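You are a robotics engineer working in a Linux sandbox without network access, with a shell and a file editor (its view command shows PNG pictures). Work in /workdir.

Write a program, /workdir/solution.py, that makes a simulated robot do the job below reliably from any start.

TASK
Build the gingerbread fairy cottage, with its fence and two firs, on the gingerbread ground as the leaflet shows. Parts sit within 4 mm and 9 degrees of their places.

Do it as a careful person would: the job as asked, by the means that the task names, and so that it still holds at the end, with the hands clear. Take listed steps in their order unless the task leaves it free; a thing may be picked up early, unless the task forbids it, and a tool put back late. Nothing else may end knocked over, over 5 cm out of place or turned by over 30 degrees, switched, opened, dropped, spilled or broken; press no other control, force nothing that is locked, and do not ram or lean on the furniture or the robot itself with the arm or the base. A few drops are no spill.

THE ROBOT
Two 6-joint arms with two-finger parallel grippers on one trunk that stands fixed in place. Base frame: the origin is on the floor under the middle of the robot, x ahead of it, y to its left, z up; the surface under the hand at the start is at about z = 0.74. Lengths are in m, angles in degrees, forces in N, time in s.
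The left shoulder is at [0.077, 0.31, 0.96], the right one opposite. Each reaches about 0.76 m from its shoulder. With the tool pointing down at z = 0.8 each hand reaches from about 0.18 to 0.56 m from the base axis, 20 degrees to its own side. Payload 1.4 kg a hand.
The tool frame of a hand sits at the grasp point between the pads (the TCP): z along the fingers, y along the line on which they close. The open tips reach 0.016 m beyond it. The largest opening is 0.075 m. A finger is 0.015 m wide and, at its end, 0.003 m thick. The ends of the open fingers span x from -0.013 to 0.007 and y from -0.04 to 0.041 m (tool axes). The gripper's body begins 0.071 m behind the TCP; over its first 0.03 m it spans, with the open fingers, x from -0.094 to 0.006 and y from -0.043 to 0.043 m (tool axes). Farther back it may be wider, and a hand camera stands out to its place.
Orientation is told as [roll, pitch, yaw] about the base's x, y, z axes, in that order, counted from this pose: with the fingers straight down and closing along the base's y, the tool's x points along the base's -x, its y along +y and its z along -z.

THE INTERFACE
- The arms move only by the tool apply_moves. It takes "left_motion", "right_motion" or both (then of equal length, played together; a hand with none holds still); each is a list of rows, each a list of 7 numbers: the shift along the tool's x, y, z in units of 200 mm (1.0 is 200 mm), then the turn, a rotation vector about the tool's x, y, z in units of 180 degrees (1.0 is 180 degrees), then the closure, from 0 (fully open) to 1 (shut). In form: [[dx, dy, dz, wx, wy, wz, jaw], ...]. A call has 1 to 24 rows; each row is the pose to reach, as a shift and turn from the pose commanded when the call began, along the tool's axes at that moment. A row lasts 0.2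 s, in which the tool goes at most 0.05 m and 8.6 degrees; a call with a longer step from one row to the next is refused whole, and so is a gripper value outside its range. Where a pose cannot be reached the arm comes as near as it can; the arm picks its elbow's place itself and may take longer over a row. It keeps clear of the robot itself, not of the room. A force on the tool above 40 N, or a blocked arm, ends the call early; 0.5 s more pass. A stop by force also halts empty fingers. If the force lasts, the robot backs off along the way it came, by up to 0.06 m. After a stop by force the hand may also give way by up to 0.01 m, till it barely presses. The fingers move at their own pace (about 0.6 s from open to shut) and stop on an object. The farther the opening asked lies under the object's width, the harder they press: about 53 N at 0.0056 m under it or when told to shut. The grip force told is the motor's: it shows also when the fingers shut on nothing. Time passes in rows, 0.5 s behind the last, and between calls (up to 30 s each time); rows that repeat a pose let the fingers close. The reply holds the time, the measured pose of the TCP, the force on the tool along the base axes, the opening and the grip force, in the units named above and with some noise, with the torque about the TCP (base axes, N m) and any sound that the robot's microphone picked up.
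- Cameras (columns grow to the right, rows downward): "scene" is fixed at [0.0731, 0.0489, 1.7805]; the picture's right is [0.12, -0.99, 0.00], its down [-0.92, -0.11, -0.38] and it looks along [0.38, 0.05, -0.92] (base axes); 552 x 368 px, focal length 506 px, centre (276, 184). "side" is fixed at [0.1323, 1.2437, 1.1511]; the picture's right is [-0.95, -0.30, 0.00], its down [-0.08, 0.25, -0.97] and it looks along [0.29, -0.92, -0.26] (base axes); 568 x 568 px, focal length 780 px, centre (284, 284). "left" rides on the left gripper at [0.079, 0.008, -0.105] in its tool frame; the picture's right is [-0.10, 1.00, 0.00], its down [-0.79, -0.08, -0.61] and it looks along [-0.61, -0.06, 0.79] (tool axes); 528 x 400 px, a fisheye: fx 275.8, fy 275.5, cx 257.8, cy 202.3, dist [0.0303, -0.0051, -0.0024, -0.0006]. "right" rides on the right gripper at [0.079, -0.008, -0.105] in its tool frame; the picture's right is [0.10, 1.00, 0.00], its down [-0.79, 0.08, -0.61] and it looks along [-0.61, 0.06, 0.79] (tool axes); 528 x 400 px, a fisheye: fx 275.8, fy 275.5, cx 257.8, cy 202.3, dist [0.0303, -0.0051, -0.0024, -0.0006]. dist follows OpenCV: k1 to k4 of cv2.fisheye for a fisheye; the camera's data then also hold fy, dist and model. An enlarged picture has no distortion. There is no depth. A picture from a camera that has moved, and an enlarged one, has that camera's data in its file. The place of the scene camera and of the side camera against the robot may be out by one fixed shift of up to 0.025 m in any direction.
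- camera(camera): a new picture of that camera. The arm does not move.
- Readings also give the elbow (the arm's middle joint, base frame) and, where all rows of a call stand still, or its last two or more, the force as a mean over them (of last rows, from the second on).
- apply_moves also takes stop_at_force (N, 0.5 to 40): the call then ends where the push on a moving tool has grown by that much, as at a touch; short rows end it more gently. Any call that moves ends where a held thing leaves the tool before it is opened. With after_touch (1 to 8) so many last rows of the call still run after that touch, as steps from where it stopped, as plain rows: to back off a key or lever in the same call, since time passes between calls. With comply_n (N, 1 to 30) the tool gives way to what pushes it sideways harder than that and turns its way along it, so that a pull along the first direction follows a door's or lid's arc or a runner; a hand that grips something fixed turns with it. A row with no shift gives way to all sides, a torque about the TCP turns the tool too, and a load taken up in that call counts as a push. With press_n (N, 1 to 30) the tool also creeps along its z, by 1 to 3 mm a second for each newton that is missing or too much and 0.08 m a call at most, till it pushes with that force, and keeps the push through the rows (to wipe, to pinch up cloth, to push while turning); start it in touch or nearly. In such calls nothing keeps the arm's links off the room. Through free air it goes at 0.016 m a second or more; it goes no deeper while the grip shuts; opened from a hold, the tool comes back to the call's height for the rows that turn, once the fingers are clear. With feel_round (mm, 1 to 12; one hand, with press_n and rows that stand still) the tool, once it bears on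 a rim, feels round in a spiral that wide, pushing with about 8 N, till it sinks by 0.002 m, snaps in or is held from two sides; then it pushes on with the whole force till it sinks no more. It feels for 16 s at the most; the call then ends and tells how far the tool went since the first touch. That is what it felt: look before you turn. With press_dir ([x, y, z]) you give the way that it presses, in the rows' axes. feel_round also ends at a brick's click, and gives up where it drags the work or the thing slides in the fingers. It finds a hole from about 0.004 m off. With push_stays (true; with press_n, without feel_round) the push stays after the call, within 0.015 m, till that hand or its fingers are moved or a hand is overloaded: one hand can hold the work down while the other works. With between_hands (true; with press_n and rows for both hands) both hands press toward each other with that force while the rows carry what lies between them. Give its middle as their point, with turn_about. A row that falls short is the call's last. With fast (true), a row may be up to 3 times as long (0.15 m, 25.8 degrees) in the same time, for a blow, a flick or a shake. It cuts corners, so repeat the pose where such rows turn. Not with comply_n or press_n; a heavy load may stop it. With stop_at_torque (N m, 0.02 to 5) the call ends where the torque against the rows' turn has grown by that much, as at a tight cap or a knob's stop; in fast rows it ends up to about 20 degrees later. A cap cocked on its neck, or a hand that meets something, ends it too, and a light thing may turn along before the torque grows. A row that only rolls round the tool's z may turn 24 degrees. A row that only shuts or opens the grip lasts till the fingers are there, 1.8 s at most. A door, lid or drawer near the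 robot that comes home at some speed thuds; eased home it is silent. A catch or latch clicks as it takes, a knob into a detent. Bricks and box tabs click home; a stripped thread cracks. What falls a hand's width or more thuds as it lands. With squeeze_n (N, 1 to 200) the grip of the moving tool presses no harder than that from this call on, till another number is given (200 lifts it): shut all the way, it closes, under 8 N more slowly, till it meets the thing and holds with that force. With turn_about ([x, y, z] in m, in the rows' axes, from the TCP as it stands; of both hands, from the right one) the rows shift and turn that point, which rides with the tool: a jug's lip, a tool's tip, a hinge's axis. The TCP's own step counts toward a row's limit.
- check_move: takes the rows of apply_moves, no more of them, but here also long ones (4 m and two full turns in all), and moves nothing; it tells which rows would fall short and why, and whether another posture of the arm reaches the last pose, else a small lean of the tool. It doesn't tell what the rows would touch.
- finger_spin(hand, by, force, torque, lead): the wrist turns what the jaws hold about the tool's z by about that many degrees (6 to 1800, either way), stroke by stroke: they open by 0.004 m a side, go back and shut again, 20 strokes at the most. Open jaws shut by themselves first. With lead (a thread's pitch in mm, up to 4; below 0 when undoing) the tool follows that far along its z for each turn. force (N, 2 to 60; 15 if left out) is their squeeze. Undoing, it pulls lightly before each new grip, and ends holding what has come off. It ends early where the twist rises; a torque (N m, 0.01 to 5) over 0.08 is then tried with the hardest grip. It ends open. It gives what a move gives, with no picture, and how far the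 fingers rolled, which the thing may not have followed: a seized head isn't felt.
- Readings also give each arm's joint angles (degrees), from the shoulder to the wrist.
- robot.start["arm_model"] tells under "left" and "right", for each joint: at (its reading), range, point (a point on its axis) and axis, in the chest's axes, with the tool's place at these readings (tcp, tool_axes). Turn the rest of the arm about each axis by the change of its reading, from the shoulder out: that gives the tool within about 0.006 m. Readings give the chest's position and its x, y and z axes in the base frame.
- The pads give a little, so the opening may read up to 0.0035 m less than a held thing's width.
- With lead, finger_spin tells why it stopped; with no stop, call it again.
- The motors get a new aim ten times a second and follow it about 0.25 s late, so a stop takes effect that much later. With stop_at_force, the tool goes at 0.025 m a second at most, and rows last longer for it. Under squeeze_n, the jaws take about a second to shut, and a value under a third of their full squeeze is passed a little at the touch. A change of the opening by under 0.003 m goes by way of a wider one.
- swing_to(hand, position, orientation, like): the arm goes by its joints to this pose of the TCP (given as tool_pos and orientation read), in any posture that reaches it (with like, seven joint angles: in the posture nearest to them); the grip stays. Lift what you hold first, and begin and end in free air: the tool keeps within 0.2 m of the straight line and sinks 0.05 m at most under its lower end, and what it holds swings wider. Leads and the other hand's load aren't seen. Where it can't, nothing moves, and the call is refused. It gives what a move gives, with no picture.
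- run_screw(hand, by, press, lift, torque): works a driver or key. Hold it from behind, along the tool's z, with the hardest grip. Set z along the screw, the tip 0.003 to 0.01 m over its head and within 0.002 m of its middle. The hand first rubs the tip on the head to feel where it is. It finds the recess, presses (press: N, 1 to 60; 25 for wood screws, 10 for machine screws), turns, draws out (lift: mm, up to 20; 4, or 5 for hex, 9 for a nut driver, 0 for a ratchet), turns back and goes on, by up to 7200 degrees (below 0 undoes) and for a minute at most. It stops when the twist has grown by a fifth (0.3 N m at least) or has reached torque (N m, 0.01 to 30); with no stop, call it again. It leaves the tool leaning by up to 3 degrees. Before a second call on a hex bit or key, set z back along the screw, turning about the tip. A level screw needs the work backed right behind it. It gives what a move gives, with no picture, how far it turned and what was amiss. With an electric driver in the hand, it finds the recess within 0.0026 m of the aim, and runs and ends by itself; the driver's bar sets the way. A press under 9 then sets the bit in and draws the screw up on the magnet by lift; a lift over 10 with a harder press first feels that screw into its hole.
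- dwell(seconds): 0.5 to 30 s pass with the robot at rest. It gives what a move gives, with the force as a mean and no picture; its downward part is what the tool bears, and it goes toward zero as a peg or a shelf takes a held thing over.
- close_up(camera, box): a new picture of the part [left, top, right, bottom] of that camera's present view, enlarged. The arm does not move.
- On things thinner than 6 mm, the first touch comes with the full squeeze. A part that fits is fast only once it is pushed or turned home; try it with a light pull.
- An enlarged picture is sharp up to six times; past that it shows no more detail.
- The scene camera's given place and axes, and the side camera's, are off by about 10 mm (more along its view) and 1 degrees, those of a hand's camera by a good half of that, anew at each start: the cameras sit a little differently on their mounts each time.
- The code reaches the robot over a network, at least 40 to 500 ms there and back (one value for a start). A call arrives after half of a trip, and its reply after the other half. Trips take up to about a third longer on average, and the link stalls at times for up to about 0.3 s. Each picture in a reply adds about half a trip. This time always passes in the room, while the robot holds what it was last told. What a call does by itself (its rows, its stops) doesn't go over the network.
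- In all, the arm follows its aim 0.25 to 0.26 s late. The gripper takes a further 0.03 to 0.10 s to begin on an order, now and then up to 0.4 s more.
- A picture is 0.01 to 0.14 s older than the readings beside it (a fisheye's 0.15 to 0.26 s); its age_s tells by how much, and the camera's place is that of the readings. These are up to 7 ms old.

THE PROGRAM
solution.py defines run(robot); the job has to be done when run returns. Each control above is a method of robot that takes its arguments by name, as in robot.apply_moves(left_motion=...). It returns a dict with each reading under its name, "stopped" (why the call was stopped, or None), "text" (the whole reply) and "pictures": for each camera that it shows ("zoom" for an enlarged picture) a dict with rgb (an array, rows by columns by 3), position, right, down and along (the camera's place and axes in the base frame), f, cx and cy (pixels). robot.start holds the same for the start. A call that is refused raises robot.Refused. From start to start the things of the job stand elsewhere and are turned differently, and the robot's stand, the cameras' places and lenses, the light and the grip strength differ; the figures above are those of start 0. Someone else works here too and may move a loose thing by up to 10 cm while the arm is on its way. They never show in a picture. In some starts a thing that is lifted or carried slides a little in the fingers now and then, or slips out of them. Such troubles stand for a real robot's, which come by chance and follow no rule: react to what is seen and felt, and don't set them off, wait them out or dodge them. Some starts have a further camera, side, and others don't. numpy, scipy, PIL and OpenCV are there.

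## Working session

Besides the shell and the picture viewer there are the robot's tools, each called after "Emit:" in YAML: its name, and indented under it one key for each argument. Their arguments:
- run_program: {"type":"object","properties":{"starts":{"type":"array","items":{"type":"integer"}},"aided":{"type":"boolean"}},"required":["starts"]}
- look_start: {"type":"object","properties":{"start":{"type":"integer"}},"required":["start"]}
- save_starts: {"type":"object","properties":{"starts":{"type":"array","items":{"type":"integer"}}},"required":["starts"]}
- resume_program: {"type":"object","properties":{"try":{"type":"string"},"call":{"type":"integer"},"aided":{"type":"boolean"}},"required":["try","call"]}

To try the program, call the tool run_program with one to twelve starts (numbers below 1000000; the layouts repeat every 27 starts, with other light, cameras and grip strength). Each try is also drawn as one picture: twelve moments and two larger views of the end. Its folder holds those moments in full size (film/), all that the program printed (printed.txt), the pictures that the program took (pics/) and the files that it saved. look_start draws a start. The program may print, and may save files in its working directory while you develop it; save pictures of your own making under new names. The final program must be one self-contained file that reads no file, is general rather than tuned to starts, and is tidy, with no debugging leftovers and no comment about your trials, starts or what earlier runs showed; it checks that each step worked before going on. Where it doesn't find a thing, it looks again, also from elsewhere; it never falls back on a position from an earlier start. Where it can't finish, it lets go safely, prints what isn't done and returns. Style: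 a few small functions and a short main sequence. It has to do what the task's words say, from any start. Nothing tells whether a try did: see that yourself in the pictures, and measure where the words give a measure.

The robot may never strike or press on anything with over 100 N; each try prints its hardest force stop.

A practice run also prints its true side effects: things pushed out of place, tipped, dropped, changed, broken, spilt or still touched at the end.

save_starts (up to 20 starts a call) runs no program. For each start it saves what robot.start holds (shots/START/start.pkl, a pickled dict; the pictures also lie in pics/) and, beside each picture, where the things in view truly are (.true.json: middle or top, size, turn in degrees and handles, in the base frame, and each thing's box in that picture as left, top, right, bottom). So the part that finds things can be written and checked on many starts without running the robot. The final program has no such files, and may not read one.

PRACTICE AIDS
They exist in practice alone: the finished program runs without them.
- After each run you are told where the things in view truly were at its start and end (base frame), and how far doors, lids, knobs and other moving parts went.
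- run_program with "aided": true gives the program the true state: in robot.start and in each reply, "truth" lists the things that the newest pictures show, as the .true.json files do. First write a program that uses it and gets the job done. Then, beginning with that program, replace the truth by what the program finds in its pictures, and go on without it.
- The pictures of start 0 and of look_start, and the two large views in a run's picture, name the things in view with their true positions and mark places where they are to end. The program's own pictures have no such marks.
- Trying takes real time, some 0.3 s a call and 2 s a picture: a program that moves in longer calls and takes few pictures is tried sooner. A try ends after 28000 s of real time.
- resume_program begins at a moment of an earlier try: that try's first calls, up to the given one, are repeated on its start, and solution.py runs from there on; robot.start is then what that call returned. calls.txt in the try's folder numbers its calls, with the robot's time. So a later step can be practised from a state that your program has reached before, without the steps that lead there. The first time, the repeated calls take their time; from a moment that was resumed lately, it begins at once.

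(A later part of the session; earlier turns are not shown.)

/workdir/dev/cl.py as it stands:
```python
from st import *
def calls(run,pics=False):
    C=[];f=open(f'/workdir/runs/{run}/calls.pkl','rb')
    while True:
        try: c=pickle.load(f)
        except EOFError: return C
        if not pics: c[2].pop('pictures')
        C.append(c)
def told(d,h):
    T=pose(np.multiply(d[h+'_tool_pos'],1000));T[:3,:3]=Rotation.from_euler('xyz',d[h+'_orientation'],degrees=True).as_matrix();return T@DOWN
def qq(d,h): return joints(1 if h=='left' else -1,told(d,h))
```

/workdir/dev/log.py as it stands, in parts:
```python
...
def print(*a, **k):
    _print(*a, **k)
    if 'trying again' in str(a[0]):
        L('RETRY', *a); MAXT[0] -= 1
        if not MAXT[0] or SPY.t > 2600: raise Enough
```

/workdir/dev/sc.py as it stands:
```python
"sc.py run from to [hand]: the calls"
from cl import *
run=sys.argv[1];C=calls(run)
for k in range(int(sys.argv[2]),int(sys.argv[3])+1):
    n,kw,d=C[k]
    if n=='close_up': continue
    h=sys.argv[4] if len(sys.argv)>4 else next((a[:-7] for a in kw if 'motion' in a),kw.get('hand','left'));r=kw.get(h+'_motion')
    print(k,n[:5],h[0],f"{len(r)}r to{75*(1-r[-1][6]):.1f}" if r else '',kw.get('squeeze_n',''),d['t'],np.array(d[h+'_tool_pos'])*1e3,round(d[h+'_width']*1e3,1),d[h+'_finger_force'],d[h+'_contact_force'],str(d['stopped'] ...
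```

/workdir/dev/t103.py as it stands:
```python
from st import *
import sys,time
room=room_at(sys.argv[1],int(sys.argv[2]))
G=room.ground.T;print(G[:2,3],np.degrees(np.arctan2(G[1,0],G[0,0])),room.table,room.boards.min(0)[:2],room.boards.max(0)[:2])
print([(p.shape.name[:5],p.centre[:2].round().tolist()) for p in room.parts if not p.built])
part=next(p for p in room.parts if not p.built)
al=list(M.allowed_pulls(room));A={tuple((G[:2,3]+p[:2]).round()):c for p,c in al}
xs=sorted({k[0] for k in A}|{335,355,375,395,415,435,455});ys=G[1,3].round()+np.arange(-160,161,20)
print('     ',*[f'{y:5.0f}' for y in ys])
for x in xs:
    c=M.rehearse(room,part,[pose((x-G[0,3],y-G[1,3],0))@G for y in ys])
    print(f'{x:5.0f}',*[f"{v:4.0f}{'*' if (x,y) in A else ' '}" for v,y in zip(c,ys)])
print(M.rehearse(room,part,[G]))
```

Emit:
run_program:
  starts: [21,22,23,24,68,73,87,110]

```text
start 21: the program ran to its end; ended at 1072 s after 604 calls; force stops 0; side effects: none; picture: runs/050_start21/film.png
truly, at the start (base frame, m): gingerbread ground middle [0.485, 0.058, 0.751], turned -87.0 degrees; doorway gable middle [0.556, 0.389, 0.811], turned -93.0 degrees; window gable middle [0.605, 0.386, 0.811], turned -93.0 degrees; cottage door middle [0.462, -0.199, 0.775], turned -109.0 degrees; cottage fence middle [0.43, -0.291, 0.771], turned -109.0 degrees; cottage wall middle [0.451, 0.394, 0.776], turned -93.0 degrees; forked fir half middle [0.506, -0.225, 0.788], turned -109.0 degrees; pointed fir half middle [0.553, -0.242, 0.792], turned -109.0 degrees; cottage wall middle [0.501, 0.392, 0.776], turned -93.0 degrees; forked fir half middle [0.471, -0.324, 0.788], turned -109.0 degrees; pointed fir half middle [0.518, -0.34, 0.792], turned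 -109.0 degrees; cottage roof middle [0.292, 0.476, 0.76], turned -3.0 degrees; cottage roof middle [0.28, 0.182, 0.752], turned 105.0 degrees; wafer ridge roll middle [0.311, -0.233, 0.754], turned 8.0 degrees; marble roof board middle [0.288, 0.402, 0.744], turned -93.0 degrees; moss brownie middle [0.338, -0.48, 0.758], turned -90.0 degrees
truly, at the end (base frame, m): gingerbread ground middle [0.485, 0.058, 0.751], turned -87.0 degrees; doorway gable middle [0.467, 0.113, 0.815], turned -87.0 degrees; window gable middle [0.548, 0.118, 0.815], turned -86.0 degrees; cottage door middle [0.441, 0.132, 0.779], turned -179.0 degrees; cottage fence middle [0.406, 0.053, 0.775], turned -87.0 degrees; cottage wall middle [0.511, 0.073, 0.792], turned -177.0 degrees; forked fir half middle [0.446, -0.041, 0.792], turned -87.0 degrees; pointed fir half middle [0.446, -0.04, 0.808], turned 3.0 degrees; cottage wall middle [0.506, 0.156, 0.792], turned -177.0 degrees; forked fir half middle [0.543, -0.033, 0.792], turned -87.0 degrees; pointed fir half middle [0.544, -0.033, 0.808], turned 3.0 degrees; cottage roof middle [0.506, 0.158, 0.855], turned -87.0 degrees; cottage roof middle [0.512, 0.073, 0.855], turned 93.0 degrees; wafer ridge roll middle [0.508, 0.115, 0.887], turned 93.0 degrees; moss brownie middle [0.338, -0.48, 0.758], turned -90.0 degrees; marble roof board middle [0.288, 0.402, 0.744], turned -93.0 degrees
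something is in the way of the fingers at the window gable; trying again
something is in the way of the fingers at the window gable; trying again
the pointed fir half slipped out of the right hand; trying again
the right arm is at the end of its reach; trying again
end t=1072 calls=604 cpu=86 built=13

start 22: the program ran to its end; ended at 1008 s after 559 calls; force stops 0; side effects: none; picture: runs/050_start22/film.png
truly, at the start (base frame, m): gingerbread ground middle [0.446, 0.055, 0.751], turned -92.0 degrees; doorway gable middle [0.521, 0.396, 0.811], turned -87.0 degrees; window gable middle [0.571, 0.399, 0.811], turned -87.0 degrees; cottage door middle [0.418, -0.219, 0.775], turned -86.0 degrees; cottage fence middle [0.425, -0.316, 0.771], turned -86.0 degrees; cottage wall middle [0.417, 0.391, 0.776], turned -87.0 degrees; forked fir half middle [0.469, -0.226, 0.788], turned -86.0 degrees; pointed fir half middle [0.519, -0.222, 0.792], turned -86.0 degrees; cottage wall middle [0.467, 0.393, 0.776], turned -87.0 degrees; forked fir half middle [0.476, -0.329, 0.788], turned -86.0 degrees; pointed fir half middle [0.526, -0.326, 0.792], turned -86.0 degrees; cottage roof middle [0.279, 0.477, 0.76], turned -146.0 degrees; cottage roof middle [0.282, 0.319, 0.76], turned -1.0 degrees; wafer ridge roll middle [0.278, -0.038, 0.746], turned 9.0 degrees; marble wafer board middle [0.298, -0.23, 0.748], turned -90.0 degrees; marble roof board middle [0.283, 0.394, 0.744], turned -91.0 degrees
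truly, at the end (base frame, m): gingerbread ground middle [0.446, 0.055, 0.751], turned -92.0 degrees; doorway gable middle [0.432, 0.11, 0.815], turned -92.0 degrees; window gable middle [0.513, 0.107, 0.815], turned -92.0 degrees; cottage door middle [0.409, 0.132, 0.779], turned 180.0 degrees; cottage fence middle [0.367, 0.059, 0.775], turned 88.0 degrees; cottage wall middle [0.471, 0.068, 0.792], turned 178.0 degrees; forked fir half middle [0.495, -0.041, 0.792], turned -92.0 degrees; pointed fir half middle [0.496, -0.04, 0.808], turned -1.0 degrees; cottage wall middle [0.475, 0.151, 0.792], turned 178.0 degrees; forked fir half middle [0.398, -0.04, 0.792], turned -92.0 degrees; pointed fir half middle [0.397, -0.04, 0.808], turned -2.0 degrees; cottage roof middle [0.471, 0.067, 0.855], turned 88.0 degrees; cottage roof middle [0.474, 0.151, 0.855], turned -92.0 degrees; wafer ridge roll middle [0.474, 0.109, 0.887], turned 88.0 degrees; moss brownie middle [0.338, -0.48, 0.758], turned -90.0 degrees; marble roof board middle [0.283, 0.394, 0.744], turned -91.0 degrees
end t=1008 calls=559 cpu=97 built=13

start 23: the program ran to its end; ended at 1210 s after 614 calls; force stops 0; side effects: none; picture: runs/050_start23/film.png
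truly, at the start (base frame, m): gingerbread ground middle [0.515, 0.049, 0.751], turned -88.0 degrees; doorway gable middle [0.541, 0.375, 0.811], turned -93.0 degrees; window gable middle [0.59, 0.372, 0.811], turned -93.0 degrees; cottage door middle [0.476, -0.182, 0.775], turned -110.0 degrees; cottage fence middle [0.442, -0.273, 0.771], turned -110.0 degrees; cottage wall middle [0.436, 0.381, 0.776], turned -93.0 degrees; forked fir half middle [0.519, -0.208, 0.788], turned -110.0 degrees; pointed fir half middle [0.566, -0.226, 0.792], turned -110.0 degrees; cottage wall middle [0.486, 0.378, 0.776], turned -93.0 degrees; forked fir half middle [0.483, -0.306, 0.788], turned -110.0 degrees; pointed fir half middle [0.53, -0.323, 0.792], turned -110.0 degrees; cottage roof middle [0.329, 0.124, 0.752], turned 3.0 degrees; cottage roof middle [0.343, 0.322, 0.76], turned 1.0 degrees; wafer ridge roll middle [0.345, -0.018, 0.746], turned -5.0 degrees; moss brownie middle [0.388, -0.48, 0.758], turned -90.0 degrees; marble brownie board middle [0.448, -0.48, 0.744], turned -90.0 degrees
truly, at the end (base frame, m): gingerbread ground middle [0.458, 0.034, 0.751], turned -87.0 degrees; doorway gable middle [0.44, 0.088, 0.815], turned -88.0 degrees; window gable middle [0.52, 0.092, 0.815], turned -87.0 degrees; cottage door middle [0.413, 0.108, 0.779], turned -178.0 degrees; cottage fence middle [0.378, 0.031, 0.775], turned -87.0 degrees; cottage wall middle [0.482, 0.048, 0.792], turned -178.0 degrees; forked fir half middle [0.418, -0.065, 0.792], turned -87.0 degrees; pointed fir half middle [0.418, -0.065, 0.808], turned 3.0 degrees; cottage wall middle [0.478, 0.131, 0.792], turned -177.0 degrees; forked fir half middle [0.515, -0.058, 0.792], turned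 -87.0 degrees; pointed fir half middle [0.515, -0.058, 0.808], turned 3.0 degrees; cottage roof middle [0.484, 0.048, 0.855], turned 92.0 degrees; cottage roof middle [0.48, 0.132, 0.855], turned -88.0 degrees; wafer ridge roll middle [0.481, 0.09, 0.887], turned 92.0 degrees; marble roof board middle [0.341, 0.397, 0.744], turned -89.0 degrees; moss brownie middle [0.388, -0.48, 0.758], turned -90.0 degrees
end t=1210 calls=614 cpu=113 built=13

start 24: the program ran to its end; ended at 1908 s after 931 calls; force stops 3, the hardest at 40 N; side effects: hut ground broken; picture: runs/050_start24/film.png
truly, at the start (base frame, m): gingerbread ground middle [0.48, 0.148, 0.751], turned 93.0 degrees; doorway gable middle [0.52, 0.496, 0.811], turned -87.0 degrees; window gable middle [0.57, 0.499, 0.811], turned -87.0 degrees; cottage door middle [0.457, -0.106, 0.775], turned -87.0 degrees; cottage fence middle [0.463, -0.203, 0.771], turned -87.0 degrees; cottage wall middle [0.416, 0.491, 0.776], turned -87.0 degrees; forked fir half middle [0.507, -0.113, 0.788], turned -87.0 degrees; pointed fir half middle [0.557, -0.11, 0.792], turned -87.0 degrees; cottage wall middle [0.465, 0.493, 0.776], turned -87.0 degrees; forked fir half middle [0.514, -0.217, 0.788], turned -87.0 degrees; pointed fir half middle [0.563, -0.214, 0.792], turned -87.0 degrees; cottage roof middle [0.276, 0.56, 0.76], turned 147.0 degrees; cottage roof middle [0.266, 0.295, 0.757], turned 101.0 degrees; wafer ridge roll middle [0.277, 0.067, 0.746], turned -143.0 degrees; marble roof board middle [0.288, 0.47, 0.744], turned -90.0 degrees; moss brownie middle [0.338, -0.38, 0.758], turned -90.0 degrees
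truly, at the end (base frame, m): gingerbread ground middle [0.446, 0.115, 0.749], turned 94.0 degrees; doorway gable middle [0.465, 0.061, 0.813], turned -86.0 degrees; window gable middle [0.383, 0.055, 0.813], turned -86.0 degrees; cottage door middle [0.491, 0.042, 0.777], turned 4.0 degrees; cottage fence middle [0.518, 0.121, 0.771], turned -86.0 degrees; cottage wall middle [0.427, 0.017, 0.79], turned -176.0 degrees; forked fir half middle [0.485, 0.216, 0.79], turned -86.0 degrees; pointed fir half middle [0.485, 0.215, 0.806], turned -176.0 degrees; cottage wall middle [0.421, 0.101, 0.79], turned -176.0 degrees; forked fir half middle [0.387, 0.207, 0.79], turned -86.0 degrees; pointed fir half middle [0.563, -0.214, 0.792], turned -87.0 degrees; cottage roof middle [0.422, 0.1, 0.854], turned 94.0 degrees; cottage roof middle [0.428, 0.016, 0.854], turned 94.0 degrees; wafer ridge roll middle [0.427, 0.058, 0.885], turned -86.0 degrees; marble roof board middle [0.288, 0.47, 0.744], turned -90.0 degrees; moss brownie middle [0.338, -0.38, 0.758], turned -90.0 degrees
truly, parts that move: green brownie box right front ear turns from 90 (shut) to 0 (open) degrees: -0 at the start, -0 to -0 on the way, -0 at the end
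the roof is no longer where it was; trying again
the left arm was stopped: stopped in row 2 (left hand): the force on the tool passed its limit at 40 N (the readings are from after the stop); the commanded pose is now the measured one; trying again
the left arm was stopped: stopped in row 2 (left hand): the force on the tool passed its limit at 40 N (the readings are from after the stop); the commanded pose is now the measured one; trying again
the left arm was stopped: stopped in row 2 (left hand): the force on the tool passed its limit at 40 N (the readings are from after the stop); the commanded pose is now the measured one; trying again
the fingers missed the pointed fir half; trying again
Stopped because the pointed fir half could not be put in. Not built in: pointed fir half
end t=1908 calls=931 cpu=320 built=12

start 68: the program ran to its end; ended at 1197 s after 585 calls; force stops 0; side effects: none; picture: runs/050_start68/film.png
truly, at the start (base frame, m): gingerbread ground middle [0.469, 0.029, 0.751], turned -91.0 degrees; doorway gable middle [0.578, 0.335, 0.811], turned -88.0 degrees; window gable middle [0.628, 0.337, 0.811], turned -88.0 degrees; cottage door middle [0.378, -0.226, 0.775], turned -90.0 degrees; cottage fence middle [0.379, -0.323, 0.771], turned -90.0 degrees; cottage wall middle [0.474, 0.331, 0.776], turned -88.0 degrees; forked fir half middle [0.428, -0.236, 0.788], turned -90.0 degrees; pointed fir half middle [0.478, -0.235, 0.792], turned -90.0 degrees; cottage wall middle [0.524, 0.333, 0.776], turned -88.0 degrees; forked fir half middle [0.429, -0.34, 0.788], turned -90.0 degrees; pointed fir half middle [0.479, -0.339, 0.792], turned -90.0 degrees; cottage roof middle [0.289, 0.434, 0.76], turned -162.0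 degrees; cottage roof middle [0.284, 0.231, 0.76], turned -2.0 degrees; wafer ridge roll middle [0.239, -0.258, 0.746], turned 2.0 degrees; marble wafer board middle [0.298, -0.28, 0.748], turned -90.0 degrees; fir drying rack middle [0.428, -0.288, 0.749], turned -90.0 degrees
truly, at the end (base frame, m): gingerbread ground middle [0.469, 0.029, 0.751], turned -91.0 degrees; doorway gable middle [0.454, 0.084, 0.815], turned -91.0 degrees; window gable middle [0.535, 0.082, 0.815], turned -91.0 degrees; cottage door middle [0.43, 0.106, 0.779], turned 176.0 degrees; cottage fence middle [0.388, 0.031, 0.775], turned 89.0 degrees; cottage wall middle [0.494, 0.041, 0.792], turned 179.0 degrees; forked fir half middle [0.421, -0.067, 0.792], turned -91.0 degrees; pointed fir half middle [0.421, -0.067, 0.808], turned -2.0 degrees; cottage wall middle [0.495, 0.124, 0.792], turned 179.0 degrees; forked fir half middle [0.518, -0.067, 0.792], turned -91.0 degrees; pointed fir half middle [0.518, -0.066, 0.808], turned -1.0 degrees; cottage roof middle [0.496, 0.125, 0.855], turned 89.0 degrees; cottage roof middle [0.495, 0.041, 0.855], turned -91.0 degrees; wafer ridge roll middle [0.495, 0.083, 0.887], turned 89.0 degrees; moss brownie middle [0.338, -0.53, 0.758], turned -90.0 degrees; marble brownie board middle [0.398, -0.53, 0.744], turned -90.0 degrees
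the right arm was stopped: right hand out of reach, approached as far as the arm can; trying again
end t=1197 calls=585 cpu=88 built=13

start 73: the program ran to its end; ended at 2621 s after 1478 calls; force stops 0; side effects: none; picture: runs/050_start73/film.png
truly, at the start (base frame, m): gingerbread ground middle [0.525, 0.088, 0.751], turned -178.0 degrees; doorway gable middle [0.619, 0.328, 0.811], turned -106.0 degrees; window gable middle [0.667, 0.315, 0.811], turned -106.0 degrees; cottage door middle [0.492, -0.213, 0.775], turned -91.0 degrees; cottage fence middle [0.491, -0.31, 0.771], turned -91.0 degrees; cottage wall middle [0.518, 0.357, 0.776], turned -106.0 degrees; forked fir half middle [0.542, -0.224, 0.788], turned -91.0 degrees; pointed fir half middle [0.592, -0.224, 0.792], turned -91.0 degrees; cottage wall middle [0.567, 0.343, 0.776], turned -106.0 degrees; forked fir half middle [0.541, -0.328, 0.788], turned -91.0 degrees; pointed fir half middle [0.591, -0.328, 0.792], turned -91.0 degrees; cottage roof middle [0.391, 0.445, 0.76], turned -3.0 degrees; cottage roof middle [0.383, 0.296, 0.76], turned -3.0 degrees; wafer ridge roll middle [0.553, -0.104, 0.746], turned 113.0 degrees; moss brownie middle [0.438, -0.48, 0.758], turned -90.0 degrees; marble roof board middle [0.387, 0.37, 0.744], turned -93.0 degrees
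truly, at the end (base frame, m): gingerbread ground middle [0.378, 0.115, 0.751], turned -167.0 degrees; doorway gable middle [0.428, 0.143, 0.815], turned -167.0 degrees; window gable middle [0.447, 0.065, 0.815], turned -167.0 degrees; cottage door middle [0.443, 0.171, 0.779], turned 103.0 degrees; cottage fence middle [0.361, 0.193, 0.775], turned -167.0 degrees; cottage wall middle [0.478, 0.113, 0.792], turned 103.0 degrees; forked fir half middle [0.273, 0.138, 0.792], turned 13.0 degrees; pointed fir half middle [0.273, 0.138, 0.808], turned -77.0 degrees; cottage wall middle [0.396, 0.095, 0.792], turned 103.0 degrees; forked fir half middle [0.298, 0.043, 0.792], turned 13.0 degrees; pointed fir half middle [0.298, 0.044, 0.808], turned -77.0 degrees; cottage roof middle [0.395, 0.099, 0.855], turned 14.0 degrees; cottage roof middle [0.478, 0.114, 0.855], turned 13.0 degrees; wafer ridge roll middle [0.438, 0.101, 0.887], turned -167.0 degrees; fir drying rack middle [0.542, -0.276, 0.749], turned -91.0 degrees; marble wafer board middle [0.398, -0.23, 0.748], turned -90.0 degrees
truly, parts that move: green brownie box right front ear turns from 90 (shut) to 0 (open) degrees: -0 at the start, -0 to -0 on the way, -0 at the end; green brownie box wall top turns from 90 (shut) to 0 (open) degrees: -0 at the start, -0 to -0 on the way, -0 at the end
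the left arm was stopped: stopped in row 2 (left hand): the arm was blocked (hand on something outside); the commanded pose is now the measured one; trying again
the pointed fir half is not to be found; trying again
the pointed fir half is not to be found; trying again
the pointed fir half is not to be found; trying again
the pointed fir half is not to be found; trying again
end t=2621 calls=1478 cpu=370 built=12

start 87: the program ran to its end; ended at 1684 s after 822 calls; force stops 0; side effects: hut ridge broken; picture: runs/050_start87/film.png
truly, at the start (base frame, m): gingerbread ground middle [0.402, 0.057, 0.751], turned -165.0 degrees; doorway gable middle [0.501, 0.368, 0.811], turned -77.0 degrees; window gable middle [0.55, 0.38, 0.811], turned -77.0 degrees; cottage door middle [0.429, -0.195, 0.775], turned -74.0 degrees; cottage fence middle [0.456, -0.288, 0.771], turned -74.0 degrees; cottage wall middle [0.4, 0.344, 0.776], turned -77.0 degrees; forked fir half middle [0.479, -0.19, 0.788], turned -74.0 degrees; pointed fir half middle [0.527, -0.176, 0.792], turned -74.0 degrees; cottage wall middle [0.448, 0.356, 0.776], turned -77.0 degrees; forked fir half middle [0.509, -0.29, 0.788], turned -74.0 degrees; pointed fir half middle [0.557, -0.276, 0.792], turned -74.0 degrees; cottage roof middle [0.266, 0.437, 0.76], turned 2.0 degrees; cottage roof middle [0.27, 0.287, 0.76], turned 2.0 degrees; wafer ridge roll middle [0.364, -0.176, 0.747], turned -172.0 degrees; marble wafer board middle [0.298, -0.23, 0.748], turned -90.0 degrees; fir drying rack middle [0.494, -0.24, 0.749], turned -74.0 degrees
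truly, at the end (base frame, m): gingerbread ground middle [0.42, 0.003, 0.751], turned -170.0 degrees; doorway gable middle [0.471, 0.031, 0.815], turned -170.0 degrees; window gable middle [0.485, -0.051, 0.815], turned -170.0 degrees; cottage door middle [0.488, 0.057, 0.779], turned -81.0 degrees; cottage fence middle [0.407, 0.082, 0.775], turned 10.0 degrees; cottage wall middle [0.519, -0.003, 0.792], turned -80.0 degrees; forked fir half middle [0.316, 0.03, 0.792], turned 10.0 degrees; pointed fir half middle [0.316, 0.03, 0.808], turned -80.0 degrees; cottage wall middle [0.436, -0.018, 0.792], turned -80.0 degrees; forked fir half middle [0.336, -0.065, 0.792], turned 10.0 degrees; pointed fir half middle [0.337, -0.065, 0.808], turned -80.0 degrees; cottage roof middle [0.52, -0.004, 0.855], turned -170.0 degrees; cottage roof middle [0.436, -0.016, 0.855], turned 10.0 degrees; wafer ridge roll middle [0.478, -0.011, 0.886], turned 10.0 degrees; moss brownie middle [0.338, -0.48, 0.758], turned -90.0 degrees; marble roof board middle [0.267, 0.367, 0.744], turned -88.0 degrees
the ridge roll slipped out of the left hand; trying again
end t=1684 calls=822 cpu=180 built=13

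start 110: the program ran to its end; ended at 1464 s after 782 calls; force stops 1, the hardest at 40 N; side effects: none; picture: runs/050_start110/film.png
truly, at the start (base frame, m): gingerbread ground middle [0.537, 0.172, 0.751], turned -176.0 degrees; doorway gable middle [0.605, 0.404, 0.811], turned -95.0 degrees; window gable middle [0.655, 0.399, 0.811], turned -95.0 degrees; cottage door middle [0.486, -0.133, 0.775], turned -82.0 degrees; cottage fence middle [0.5, -0.229, 0.771], turned -82.0 degrees; cottage wall middle [0.501, 0.412, 0.776], turned -95.0 degrees; forked fir half middle [0.537, -0.136, 0.788], turned -82.0 degrees; pointed fir half middle [0.586, -0.128, 0.792], turned -82.0 degrees; cottage wall middle [0.551, 0.408, 0.776], turned -95.0 degrees; forked fir half middle [0.552, -0.239, 0.788], turned -82.0 degrees; pointed fir half middle [0.601, -0.231, 0.792], turned -82.0 degrees; cottage roof middle [0.437, 0.607, 0.76], turned -98.0 degrees; cottage roof middle [0.376, 0.447, 0.76], turned -15.0 degrees; wafer ridge roll middle [0.604, -0.014, 0.746], turned -81.0 degrees; moss brownie middle [0.438, -0.38, 0.758], turned -90.0 degrees; green brownie box right front ear middle [0.395, -0.591, 0.741], turned to -0.0 degrees (shut 90.0, open 0.0)
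truly, at the end (base frame, m): gingerbread ground middle [0.461, 0.083, 0.75], turned -174.0 degrees; doorway gable middle [0.513, 0.104, 0.814], turned -174.0 degrees; window gable middle [0.522, 0.023, 0.814], turned 6.0 degrees; cottage door middle [0.53, 0.131, 0.778], turned 96.0 degrees; cottage fence middle [0.452, 0.162, 0.774], turned 6.0 degrees; cottage wall middle [0.558, 0.068, 0.791], turned 95.0 degrees; forked fir half middle [0.359, 0.117, 0.791], turned 6.0 degrees; pointed fir half middle [0.359, 0.117, 0.807], turned -83.0 degrees; cottage wall middle [0.475, 0.059, 0.791], turned 96.0 degrees; forked fir half middle [0.373, 0.021, 0.791], turned 6.0 degrees; pointed fir half middle [0.373, 0.021, 0.807], turned -85.0 degrees; cottage roof middle [0.475, 0.061, 0.855], turned 6.0 degrees; cottage roof middle [0.559, 0.068, 0.855], turned 6.0 degrees; wafer ridge roll middle [0.517, 0.062, 0.887], turned 6.0 degrees; marble roof board middle [0.388, 0.47, 0.744], turned -90.0 degrees; moss brownie middle [0.438, -0.38, 0.758], turned -90.0 degrees
truly, parts that move: green brownie box right front ear turns from 90 (shut) to 0 (open) degrees: -0 at the start, -0 to -0 on the way, -0 at the end; green brownie box inner wall turns from 90 (shut) to 0 (open) degrees: -0 at the start, -0 to -0 on the way, -0 at the end
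the window gable slipped out of the left hand; trying again
the right arm was stopped: stopped in row 2 (right hand): the force on the tool passed its limit at 40 N (the readings are from after the stop); the commanded pose is now the measured one; trying again
another part rests on the door; trying again
end t=1464 calls=782 cpu=199 built=13
```

```bash
cd /workdir; cp solution.py dev/solution_050.py; ls runs/050_start24 | grep -v "^state"; for r in 24 110 73; do echo == $r; ./lg 050_start$r "" 130 | grep "pull\|towed\|RETRY\|STATE built" | sed 's/STATE //; s/\[array.*//' | head -32 | awk '{printf "%s; ", $0} /pull|RETRY/{print ""}'; done
```

```text
calls.pkl
calls.txt
film
film.png
log.txt
meas.pkl
pics
printed.txt
solution.py
== 24
 71 127 pull [0 0 0.] [481 147.] 93; 
 99 197 built doorway gable;  127 247 built window gable;  187 359 built wall;  235 439 built wall;  235 439 pull [-145.4 -20 0.] [480.4 146.2] 93; 
 240 467 RETRY the roof is no longer where it was; trying again; 
 242 471 pull [-145.5 -20 0.] [480.5 147.3] 93; 
 299 588 towed ground [-153.4 -21.1 0.] [328 126.2 754.5] ;  301 590 pull [0 0 0.] [337.3 119.5] 102; 
 337 661 built fence;  408 789 built door;  450 864 built roof;  489 936 built roof;  518 990 built ridge roll;  545 1036 built forked fir half;  545 1036 pull [113.7 0 0.] [341.3 119.2] 102; 
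 565 1093 RETRY the left arm was stopped: stopped in row 2 (left hand): the force on the tool passed its limit at 40 N (the readin; 
 567 1095 pull [113 0 0.] [342 120.3] 102; 
 584 1136 RETRY the left arm was stopped: stopped in row 2 (left hand): the force on the tool passed its limit at 40 N (the readin; 
 586 1138 pull [113.9 0 0.] [341.1 119.2] 102; 
 601 1172 RETRY the left arm was stopped: stopped in row 2 (left hand): the force on the tool passed its limit at 40 N (the readin; 
 604 1180 pull [115.6 0 0.] [339.4 119.7] 102; 
 626 1223 towed ground [123.6 0 0.] [460.6 118.8 749.9] ;  628 1227 pull [0 0 0.] [446.4 111.1] 94; 
 707 1374 built forked fir half;  707 1374 pull [0 0 0.] [446.6 112.2] 94; 
 756 1479 RETRY the fingers missed the pointed fir half; trying again; 
 887 1762 built pointed fir half;  887 1762 pull [0 0 0.] [445 113.7] 94; 
 893 1783 pull [0 0 0.] [444.9 113.9] 94; 
 897 1796 pull [0 0 0.] [447.4 112.5] 94; 
== 110
 90 159 pull [-180.1 -60 0.] [537.3 174.8] -176; 
 120 229 towed ground [-187.7 -62.5 0.] [349.1 109.6 754.3] ;  122 233 pull [0 0 0.] [368 110.3] -175; 
 149 292 built doorway gable;  163 321 RETRY the window gable slipped out of the left hand; trying again; 
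 222 434 built window gable;  263 505 built wall;  305 580 built wall;  305 580 pull [-11.4 -40 0.] [368.6 111.4] -175; 
 326 632 towed ground [-13.6 -47.7 0.] [354.4 70.8 753.] ;  328 637 pull [0 0 0.] [359.4 81.9] -173; 
 359 710 built fence;  427 829 built door;  468 901 built roof;  504 960 built roof;  536 1018 built ridge roll;  568 1076 built forked fir half;  597 1125 built forked fir half;  597 1125 pull [95.2 20 0.] [362 80.6] -174; 
 616 1167 RETRY the right arm was stopped: stopped in row 2 (right hand): the force on the tool passed its limit at 40 N (the read; 
 618 1171 pull [96.1 0 0.] [361.1 77.1] -174; 
 637 1202 towed ground [104.1 0 0.] [467.5 80.8 751.7] ;  639 1207 pull [0 0 0.] [458.6 84.4] -174; 
 692 1306 built pointed fir half;  729 1368 built pointed fir half;  760 1426 RETRY another part rests on the door; trying again; 
== 73
 88 152 pull [-152.5 40 0.] [523.3 87.2] -178; 
 118 216 RETRY the left arm was stopped: stopped in row 2 (left hand): the arm was blocked (hand on something outside); the comman; 
 120 219 pull [-18.1 20 0.] [388.9 118.7] -176; 
 136 257 towed ground [-23.5 25.9 0.] [377.6 135 753.2] ;  138 261 pull [0 0 0.] [381.7 128.9] -178; 
 166 325 built doorway gable;  196 380 built window gable;  236 452 built wall;  287 542 built wall;  319 604 built fence;  389 733 built door;  389 733 pull [-10.3 20 0.] [381 125.7] -178; 
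 405 773 towed ground [-13.9 27.1 0.] [376.5 145 753.1] ;  407 778 pull [74.9 -80 0.] [375.9 135.3] 179; 
 426 815 towed ground [80.4 -85.8 0.] [456.4 49.9 753.8] ;  428 819 pull [0 0 0.] [449.6 65.5] -176; 
 448 864 pull [-76.4 60 0.] [447.2 65.5] -176; 
 467 906 towed ground [-82.7 64.9 0.] [369.5 126.4 754.7] ;  471 914 pull [-33.5 40 0.] [404.3 79.2] -163; 
 489 953 towed ground [-38.6 46.1 0.] [366.8 123 753.8] ;  491 958 pull [-20.9 -20 0.] [391.7 124.9] -168; 
 507 996 towed ground [-26.7 -25.5 0.] [370.7 85.6 754.1] ;  511 1006 pull [0 0 0.] [375 114.6] -167; 
 536 1059 built roof;  572 1122 built roof;  604 1178 built ridge roll;  633 1228 built forked fir half;  663 1281 built forked fir half;  742 1425 built pointed fir half; 1020 1895 RETRY the pointed fir half is not to be found; trying again; 
1170 2127 RETRY the pointed fir half is not to be found; trying again; 
1316 2367 RETRY the pointed fir half is not to be found; trying again; 
```

```bash
cd /workdir/dev; python sc.py 050_start24 552 564 left | cut -c1-100; echo; python sc.py 050_start24 610 626 left | cut -c1-100; echo; python sc.py 050_start110 604 614 right | cut -c1-100; python - <<'E'
from cl import *
for r,k,h in (('050_start24',555,'left'),('050_start24',612,'left'),('050_start110',606,'right'),('050_start110',628,'right')):
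    C=calls(r);print(C[k][2][h+'_orientation'],[j for j in range(k-10,k+14) if C[j][0]=='close_up'])
E
ls ../runs/050_start24/film
```

```text
553 apply l 2r to75.0  1070.2 [302.  209.6 804.8] 75.1 0.1 [-0.2, 0.9, 1.3]  
554 apply l 3r to75.0  1071.4 [305.4 205.6 785.9] 75.1 0.1 [-0.2, 1.3, 1.5]  
555 apply l 12r to75.0  1074.5 [312.1 201.9 782.7] 75.0 0.0 [-2.0, 1.8, 16.5]  
556 apply l 12r to75.0  1077.5 [310.9 202.6 782.2] 75.0 0.0 [-1.8, 2.5, 17.8]  
557 apply l 12r to75.0  1080.6 [305.1 207.8 771.8] 75.0 0.1 [-0.8, 0.6, 11.0]  
558 apply l 12r to75.0  1083.6 [305.7 206.6 771.6] 75.0 0.0 [-0.4, 1.7, 4.5]  
559 apply l 2r to75.0  1084.7 [307.1 207.3 771. ] 74.7 0.2 [-4.8, 0.7, 8.1]  
560 apply l 2r to75.0  1085.8 [309.3 207.2 772. ] 74.7 0.1 [-7.9, 0.1, 11.9]  
561 apply l 2r to75.0  1086.8 [307.2 207.5 773.8] 74.8 0.0 [-0.8, 0.2, 1.5] stopped in row 2 (left h
562 dwell l   1089.5 [308.7 207.4 773.7] 74.8 0.1 [-1.0, -0.3, 1.5]  
563 swing l   1090.3 [308.4 207.1 773.8] 74.8 0.1 [0.0, 0.3, 0.4]  
564 apply l 2r to75.0  1091.4 [308.1 206.6 773.9] 74.8 0.1 [-0.7, 0.2, 0.3]  

610 apply l 2r to75.0  1203.2 [300.1 217.1 799.9] 75.1 0.0 [0.6, -0.2, 2.3]  
611 apply l 3r to75.0  1204.4 [305.2 211.6 782.3] 75.1 0.0 [-0.8, 1.4, 1.5]  
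612 apply l 12r to75.0  1207.5 [306.7 210.1 770.3] 75.1 0.1 [-2.1, 0.3, 4.4]  
613 apply l 2r to75.0  1208.5 [307.7 211.1 769.2] 75.1 0.0 [-3.9, 1.0, 5.2]  
614 apply l 2r to75.0  1209.6 [310.6 211.1 769.6] 75.1 0.1 [-8.4, 0.6, 9.3]  
615 apply l 2r to75.0  1210.7 [312.9 211.5 771.4] 75.1 0.0 [-9.5, -1.2, 17.7]  
616 apply l 2r to75.0  1211.8 [331.6 213.  770.8] 75.1 0.0 [-11.2, -0.6, 16.8]  
617 apply l 2r to75.0  1212.8 [347.1 213.4 770. ] 75.1 0.1 [-11.2, -0.6, 18.2]  
618 apply l 2r to75.0  1214.0 [369.  210.6 768.5] 75.1 0.3 [-10.4, 1.9, 17.2]  
619 apply l 2r to75.0  1215.0 [378.6 210.1 768.4] 75.1 0.3 [-11.8, 0.6, 16.5]  
620 apply l 2r to75.0  1216.1 [393.2 209.7 768.5] 75.1 0.1 [-10.3, 1.2, 16.9]  
621 apply l 2r to75.0  1217.1 [405.2 209.4 768.8] 75.1 0.3 [-9.9, 1.9, 13.8]  
622 apply l 2r to75.0  1218.2 [419.  209.3 768.8] 75.1 0.4 [-8.7, -0.1, 18.9]  
623 apply l 2r to75.0  1219.2 [420.  209.4 768.2] 75.1 0.0 [-18.0, 0.9, 17.5]  
624 apply l 2r to75.0  1220.3 [426.7 209.2 768.8] 75.1 0.3 [-9.9, 0.0, 13.5]  
625 apply l 3r to75.0  1221.6 [424.3 209.  769.1] 75.0 0.0 [-0.8, -0.1, 1.1]  
626 apply l 4r to75.0  1223.0 [417.9 216.2 796.8] 75.1 0.2 [1.3, -0.7, -1.5]  

604 apply r 3r to75.0  1145.1 [259.7 -25.5 782.6] 74.8 0.2 [-1.4, -1.9, 2.6]  
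605 apply r 12r to75.0  1148.1 [258.3 -24.4 775. ] 74.8 0.0 [-1.0, -5.7, 12.1]  
606 apply r 12r to75.0  1151.1 [256.8 -23.  773.8] 74.8 0.1 [-2.1, -7.6, 12.2]  
607 apply r 12r to75.0  1154.1 [256.7 -16.9 771.1] 74.8 0.1 [-2.3, -3.7, 8.0]  
608 apply r 12r to75.0  1157.0 [256.6 -15.5 771.2] 74.8 0.1 [-2.5, -4.7, 8.6]  
609 apply r 2r to75.0  1158.0 [258.7 -16.7 771.8] 74.7 0.1 [-5.5, -3.6, 10.9]  
610 apply r 2r to75.0  1159.0 [260.4 -16.4 773.1] 74.7 0.2 [-10.2, -8.1, 17.6]  
611 apply r 2r to75.0  1160.0 [262.4 -16.6 774. ] 74.7 0.1 [-13.4, -8.1, 22.5]  
612 apply r 2r to75.0  1160.9 [257.5 -18.3 775.9] 74.7 0.0 [-0.7, -1.5, 5.7] stopped in row 2 (right
613 dwell r   1163.5 [259.7 -16.2 776.5] 74.8 0.0 [-1.5, -0.8, 0.9]  
614 swing r   1164.3 [258.8 -16.1 776.5] 74.8 0.0 [-0.3, 0.4, -0.3]  
[9.4, -14.3, -75.2] [545, 548, 552, 567]
[9.0, -13.2, -75.6] [604, 606, 609]
[-7.6, -25.9, 95.1] [596, 597, 599, 602, 618]
[-6.0, -26.2, 95.5] [618, 620, 623, 639, 641]
00_0s.png
01_51s.png
02_103s.png
03_190s.png
04_298s.png
05_462s.png
06_642s.png
07_835s.png
08_1028s.png
09_1279s.png
10_1575s.png
11_1908s.png
```

```bash
cd /workdir/dev; python sc.py 050_start73 100 116 left | cut -c18-100 | awk 'NR%1==0' | cut -d']' -f1- | sed 's/  */ /g' | tail -14; python sc.py 050_start73 414 424 | cut -c1-100 | sed 's/  */ /g' | tail -8;  ../lg 050_start73 "" 150 2>/dev/null| head -0; cd ..; ./lg 050_start73 "" 140 | awk '$1>=428 && $1<=515' | grep "plan"; cd dev; sed -i "s/^print(M.rehearse(room,part,\[G\]))/for x in xs[::2]: print(x,[len(M.holds(room,part,pose((x-G[0,3],y-G[1,3],0))@G@part.place,23*Z,M.grips(part.shape))) for y in ys]) if len(sys.argv)>3 and not room.parts.clear() else 0/" t103.py; python t103.py 050_start73 389 1
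```

```text
75.0 199.6 [474.3 78.5 784.1] 75.2 0.0 [5.1, -0.4, 1.2] 
75.0 200.5 [465. 80.1 784.8] 75.2 0.1 [5.7, -1.8, 3.0] 
75.0 201.5 [448.9 82.3 785. ] 75.2 0.0 [6.8, -1.4, 2.2] 
75.0 202.4 [435.3 86. 785.3] 75.2 0.2 [5.4, -0.9, 2.3] 
75.0 203.4 [425. 87.5 785.2] 75.2 0.0 [6.4, -1.7, 4.4] 
75.0 204.4 [414. 90.7 784.8] 75.2 0.1 [5.8, -0.8, 3.9] 
75.0 205.3 [405. 92. 785.2] 74.7 0.1 [6.3, -1.6, 6.5] 
75.0 206.3 [393.7 92. 785.1] 74.7 0.0 [6.7, -1.8, 4.9] 
75.0 207.3 [381.2 93.4 785.4] 74.6 0.1 [6.6, -1.9, 6.2] 
75.0 208.2 [379.3 95. 784. ] 74.6 0.0 [8.7, -3.0, 8.0] 
75.0 209.2 [377. 95.7 783.2] 74.6 0.1 [7.9, -3.5, 8.1] 
75.0 210.7 [387.4 92.5 788.4] 75.1 0.1 [0.7, 0.8, 0.3] stopped in row 2 (left han
.2 [385.6 93.4 787.9] 75.1 0.1 [0.3, 0.2, -0.4] 
.0 [386.6 93.4 788.3] 75.1 0.1 [0.8, -0.4, -0.6] 
417 apply l 2r to75.0 806.3 [294.6 191.3 776.3] 75.2 0.2 [-4.3, 5.4, 4.6] 
418 apply l 2r to75.0 807.3 [303.9 175.7 776.4] 75.1 0.0 [-4.7, 3.2, 6.9] 
419 apply l 2r to75.0 808.2 [315.3 165.5 775. ] 75.2 0.0 [-6.7, 5.7, 5.4] 
420 apply l 2r to75.0 809.2 [327.5 154.7 775.9] 75.2 0.0 [-4.4, 3.4, 1.0] 
421 apply l 2r to75.0 810.1 [337.8 145.6 775.1] 75.2 0.1 [-5.0, 3.4, 1.1] 
422 apply l 2r to75.0 811.1 [349.6 135.8 775.9] 75.2 0.1 [-5.0, 3.5, 2.2] 
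423 apply l 2r to75.0 812.1 [358.8 126.9 776.8] 75.2 0.6 [-5.3, 4.0, 2.3] 
424 apply l 2r to75.0 813.0 [367.6 118.4 777. ] 75.2 0.1 [-4.3, 4.7, 1.1] 
 448 864 plan roof 
 515 1027 plan roof left w18 tips [-0.7 0.4 10.1] z [-0.57 0.33 -0.75] cost 3.9;
[381.  125.7] -178.49649710804763 (array([ 335.8, -369.7]), array([686.2, 507.5])) [ 335.8 -282.8] [435.3 507.5]
[('roof', [383.0, 296.0]), ('roof', [388.0, 447.0]), ('ridge', [557.0, -106.0]), ('forke', [542.0, -228.0]), ('forke', [542.0, -330.0]), ('point', [591.0, -227.0]), ('point', [594.0, -334.0])]
        -34   -14     6    26    46    66    86   106   126   146   166   186   206   226   246   266   286
  335   11    12    13     6     5     3     3     2     2     2     2    11    11    11    11    10    11 
  355   13    94    94    94    94    94     9     5     5     3     3    12    12    11    12    12    12 
  371   94*   94*   94*   94*   94*   94*   94*   94    94     9*    9    13    13    13    13    12    12 
  375   94    94    94    94    94    94    94    94    94    94     9    14    13    13    13    13    13 
  391   94*   94*   94*   94*   94*   94*   94*   94    94    94*   94    94    94    94    94    94    94 
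  395   94    94    94    94    94    94    94    94    94    94    94    94    94    94    94    94    94 
  411   94*   94*   94*   94*   94*   94*   94*   94*   94*   94    94    94    94    94    94    94    94 
  415   94    94    94    94    94    94    94    94    94    94    94    94    94    94    94    94    94 
  431   94*   94*   94*   94*   94*   94*   94*   94*   94*   94    94    94    94    94    94    94    94 
  435   94    94    94    94    94    94    94    94    94    94    94    94    94    94    94    94    94 
  451   94*   94*   94*   94*   94*   94*   94*   94*   94*   94    94    94    94    94    94    94    94 
  455   94    94    94    94    94    94    94    94    94    94    94    94    94    94    94    94    94 
335 [5, 4, 5, 4, 4, 4, 4, 5, 5, 5, 5, 5, 5, 6, 6, 7, 6]
371.0 [0, 0, 0, 0, 0, 0, 0, 0, 2, 2, 2, 3, 3, 3, 3, 4, 4]
391.0 [0, 0, 0, 0, 0, 0, 0, 0, 0, 0, 0, 0, 0, 0, 0, 0, 0]
411.0 [0, 0, 0, 0, 0, 0, 0, 0, 0, 0, 0, 0, 0, 0, 0, 0, 0]
431.0 [0, 0, 0, 0, 0, 0, 0, 0, 0, 0, 0, 0, 0, 0, 0, 0, 0]
451.0 [0, 0, 0, 0, 0, 0, 0, 0, 0, 0, 0, 0, 0, 0, 0, 0, 0]
```

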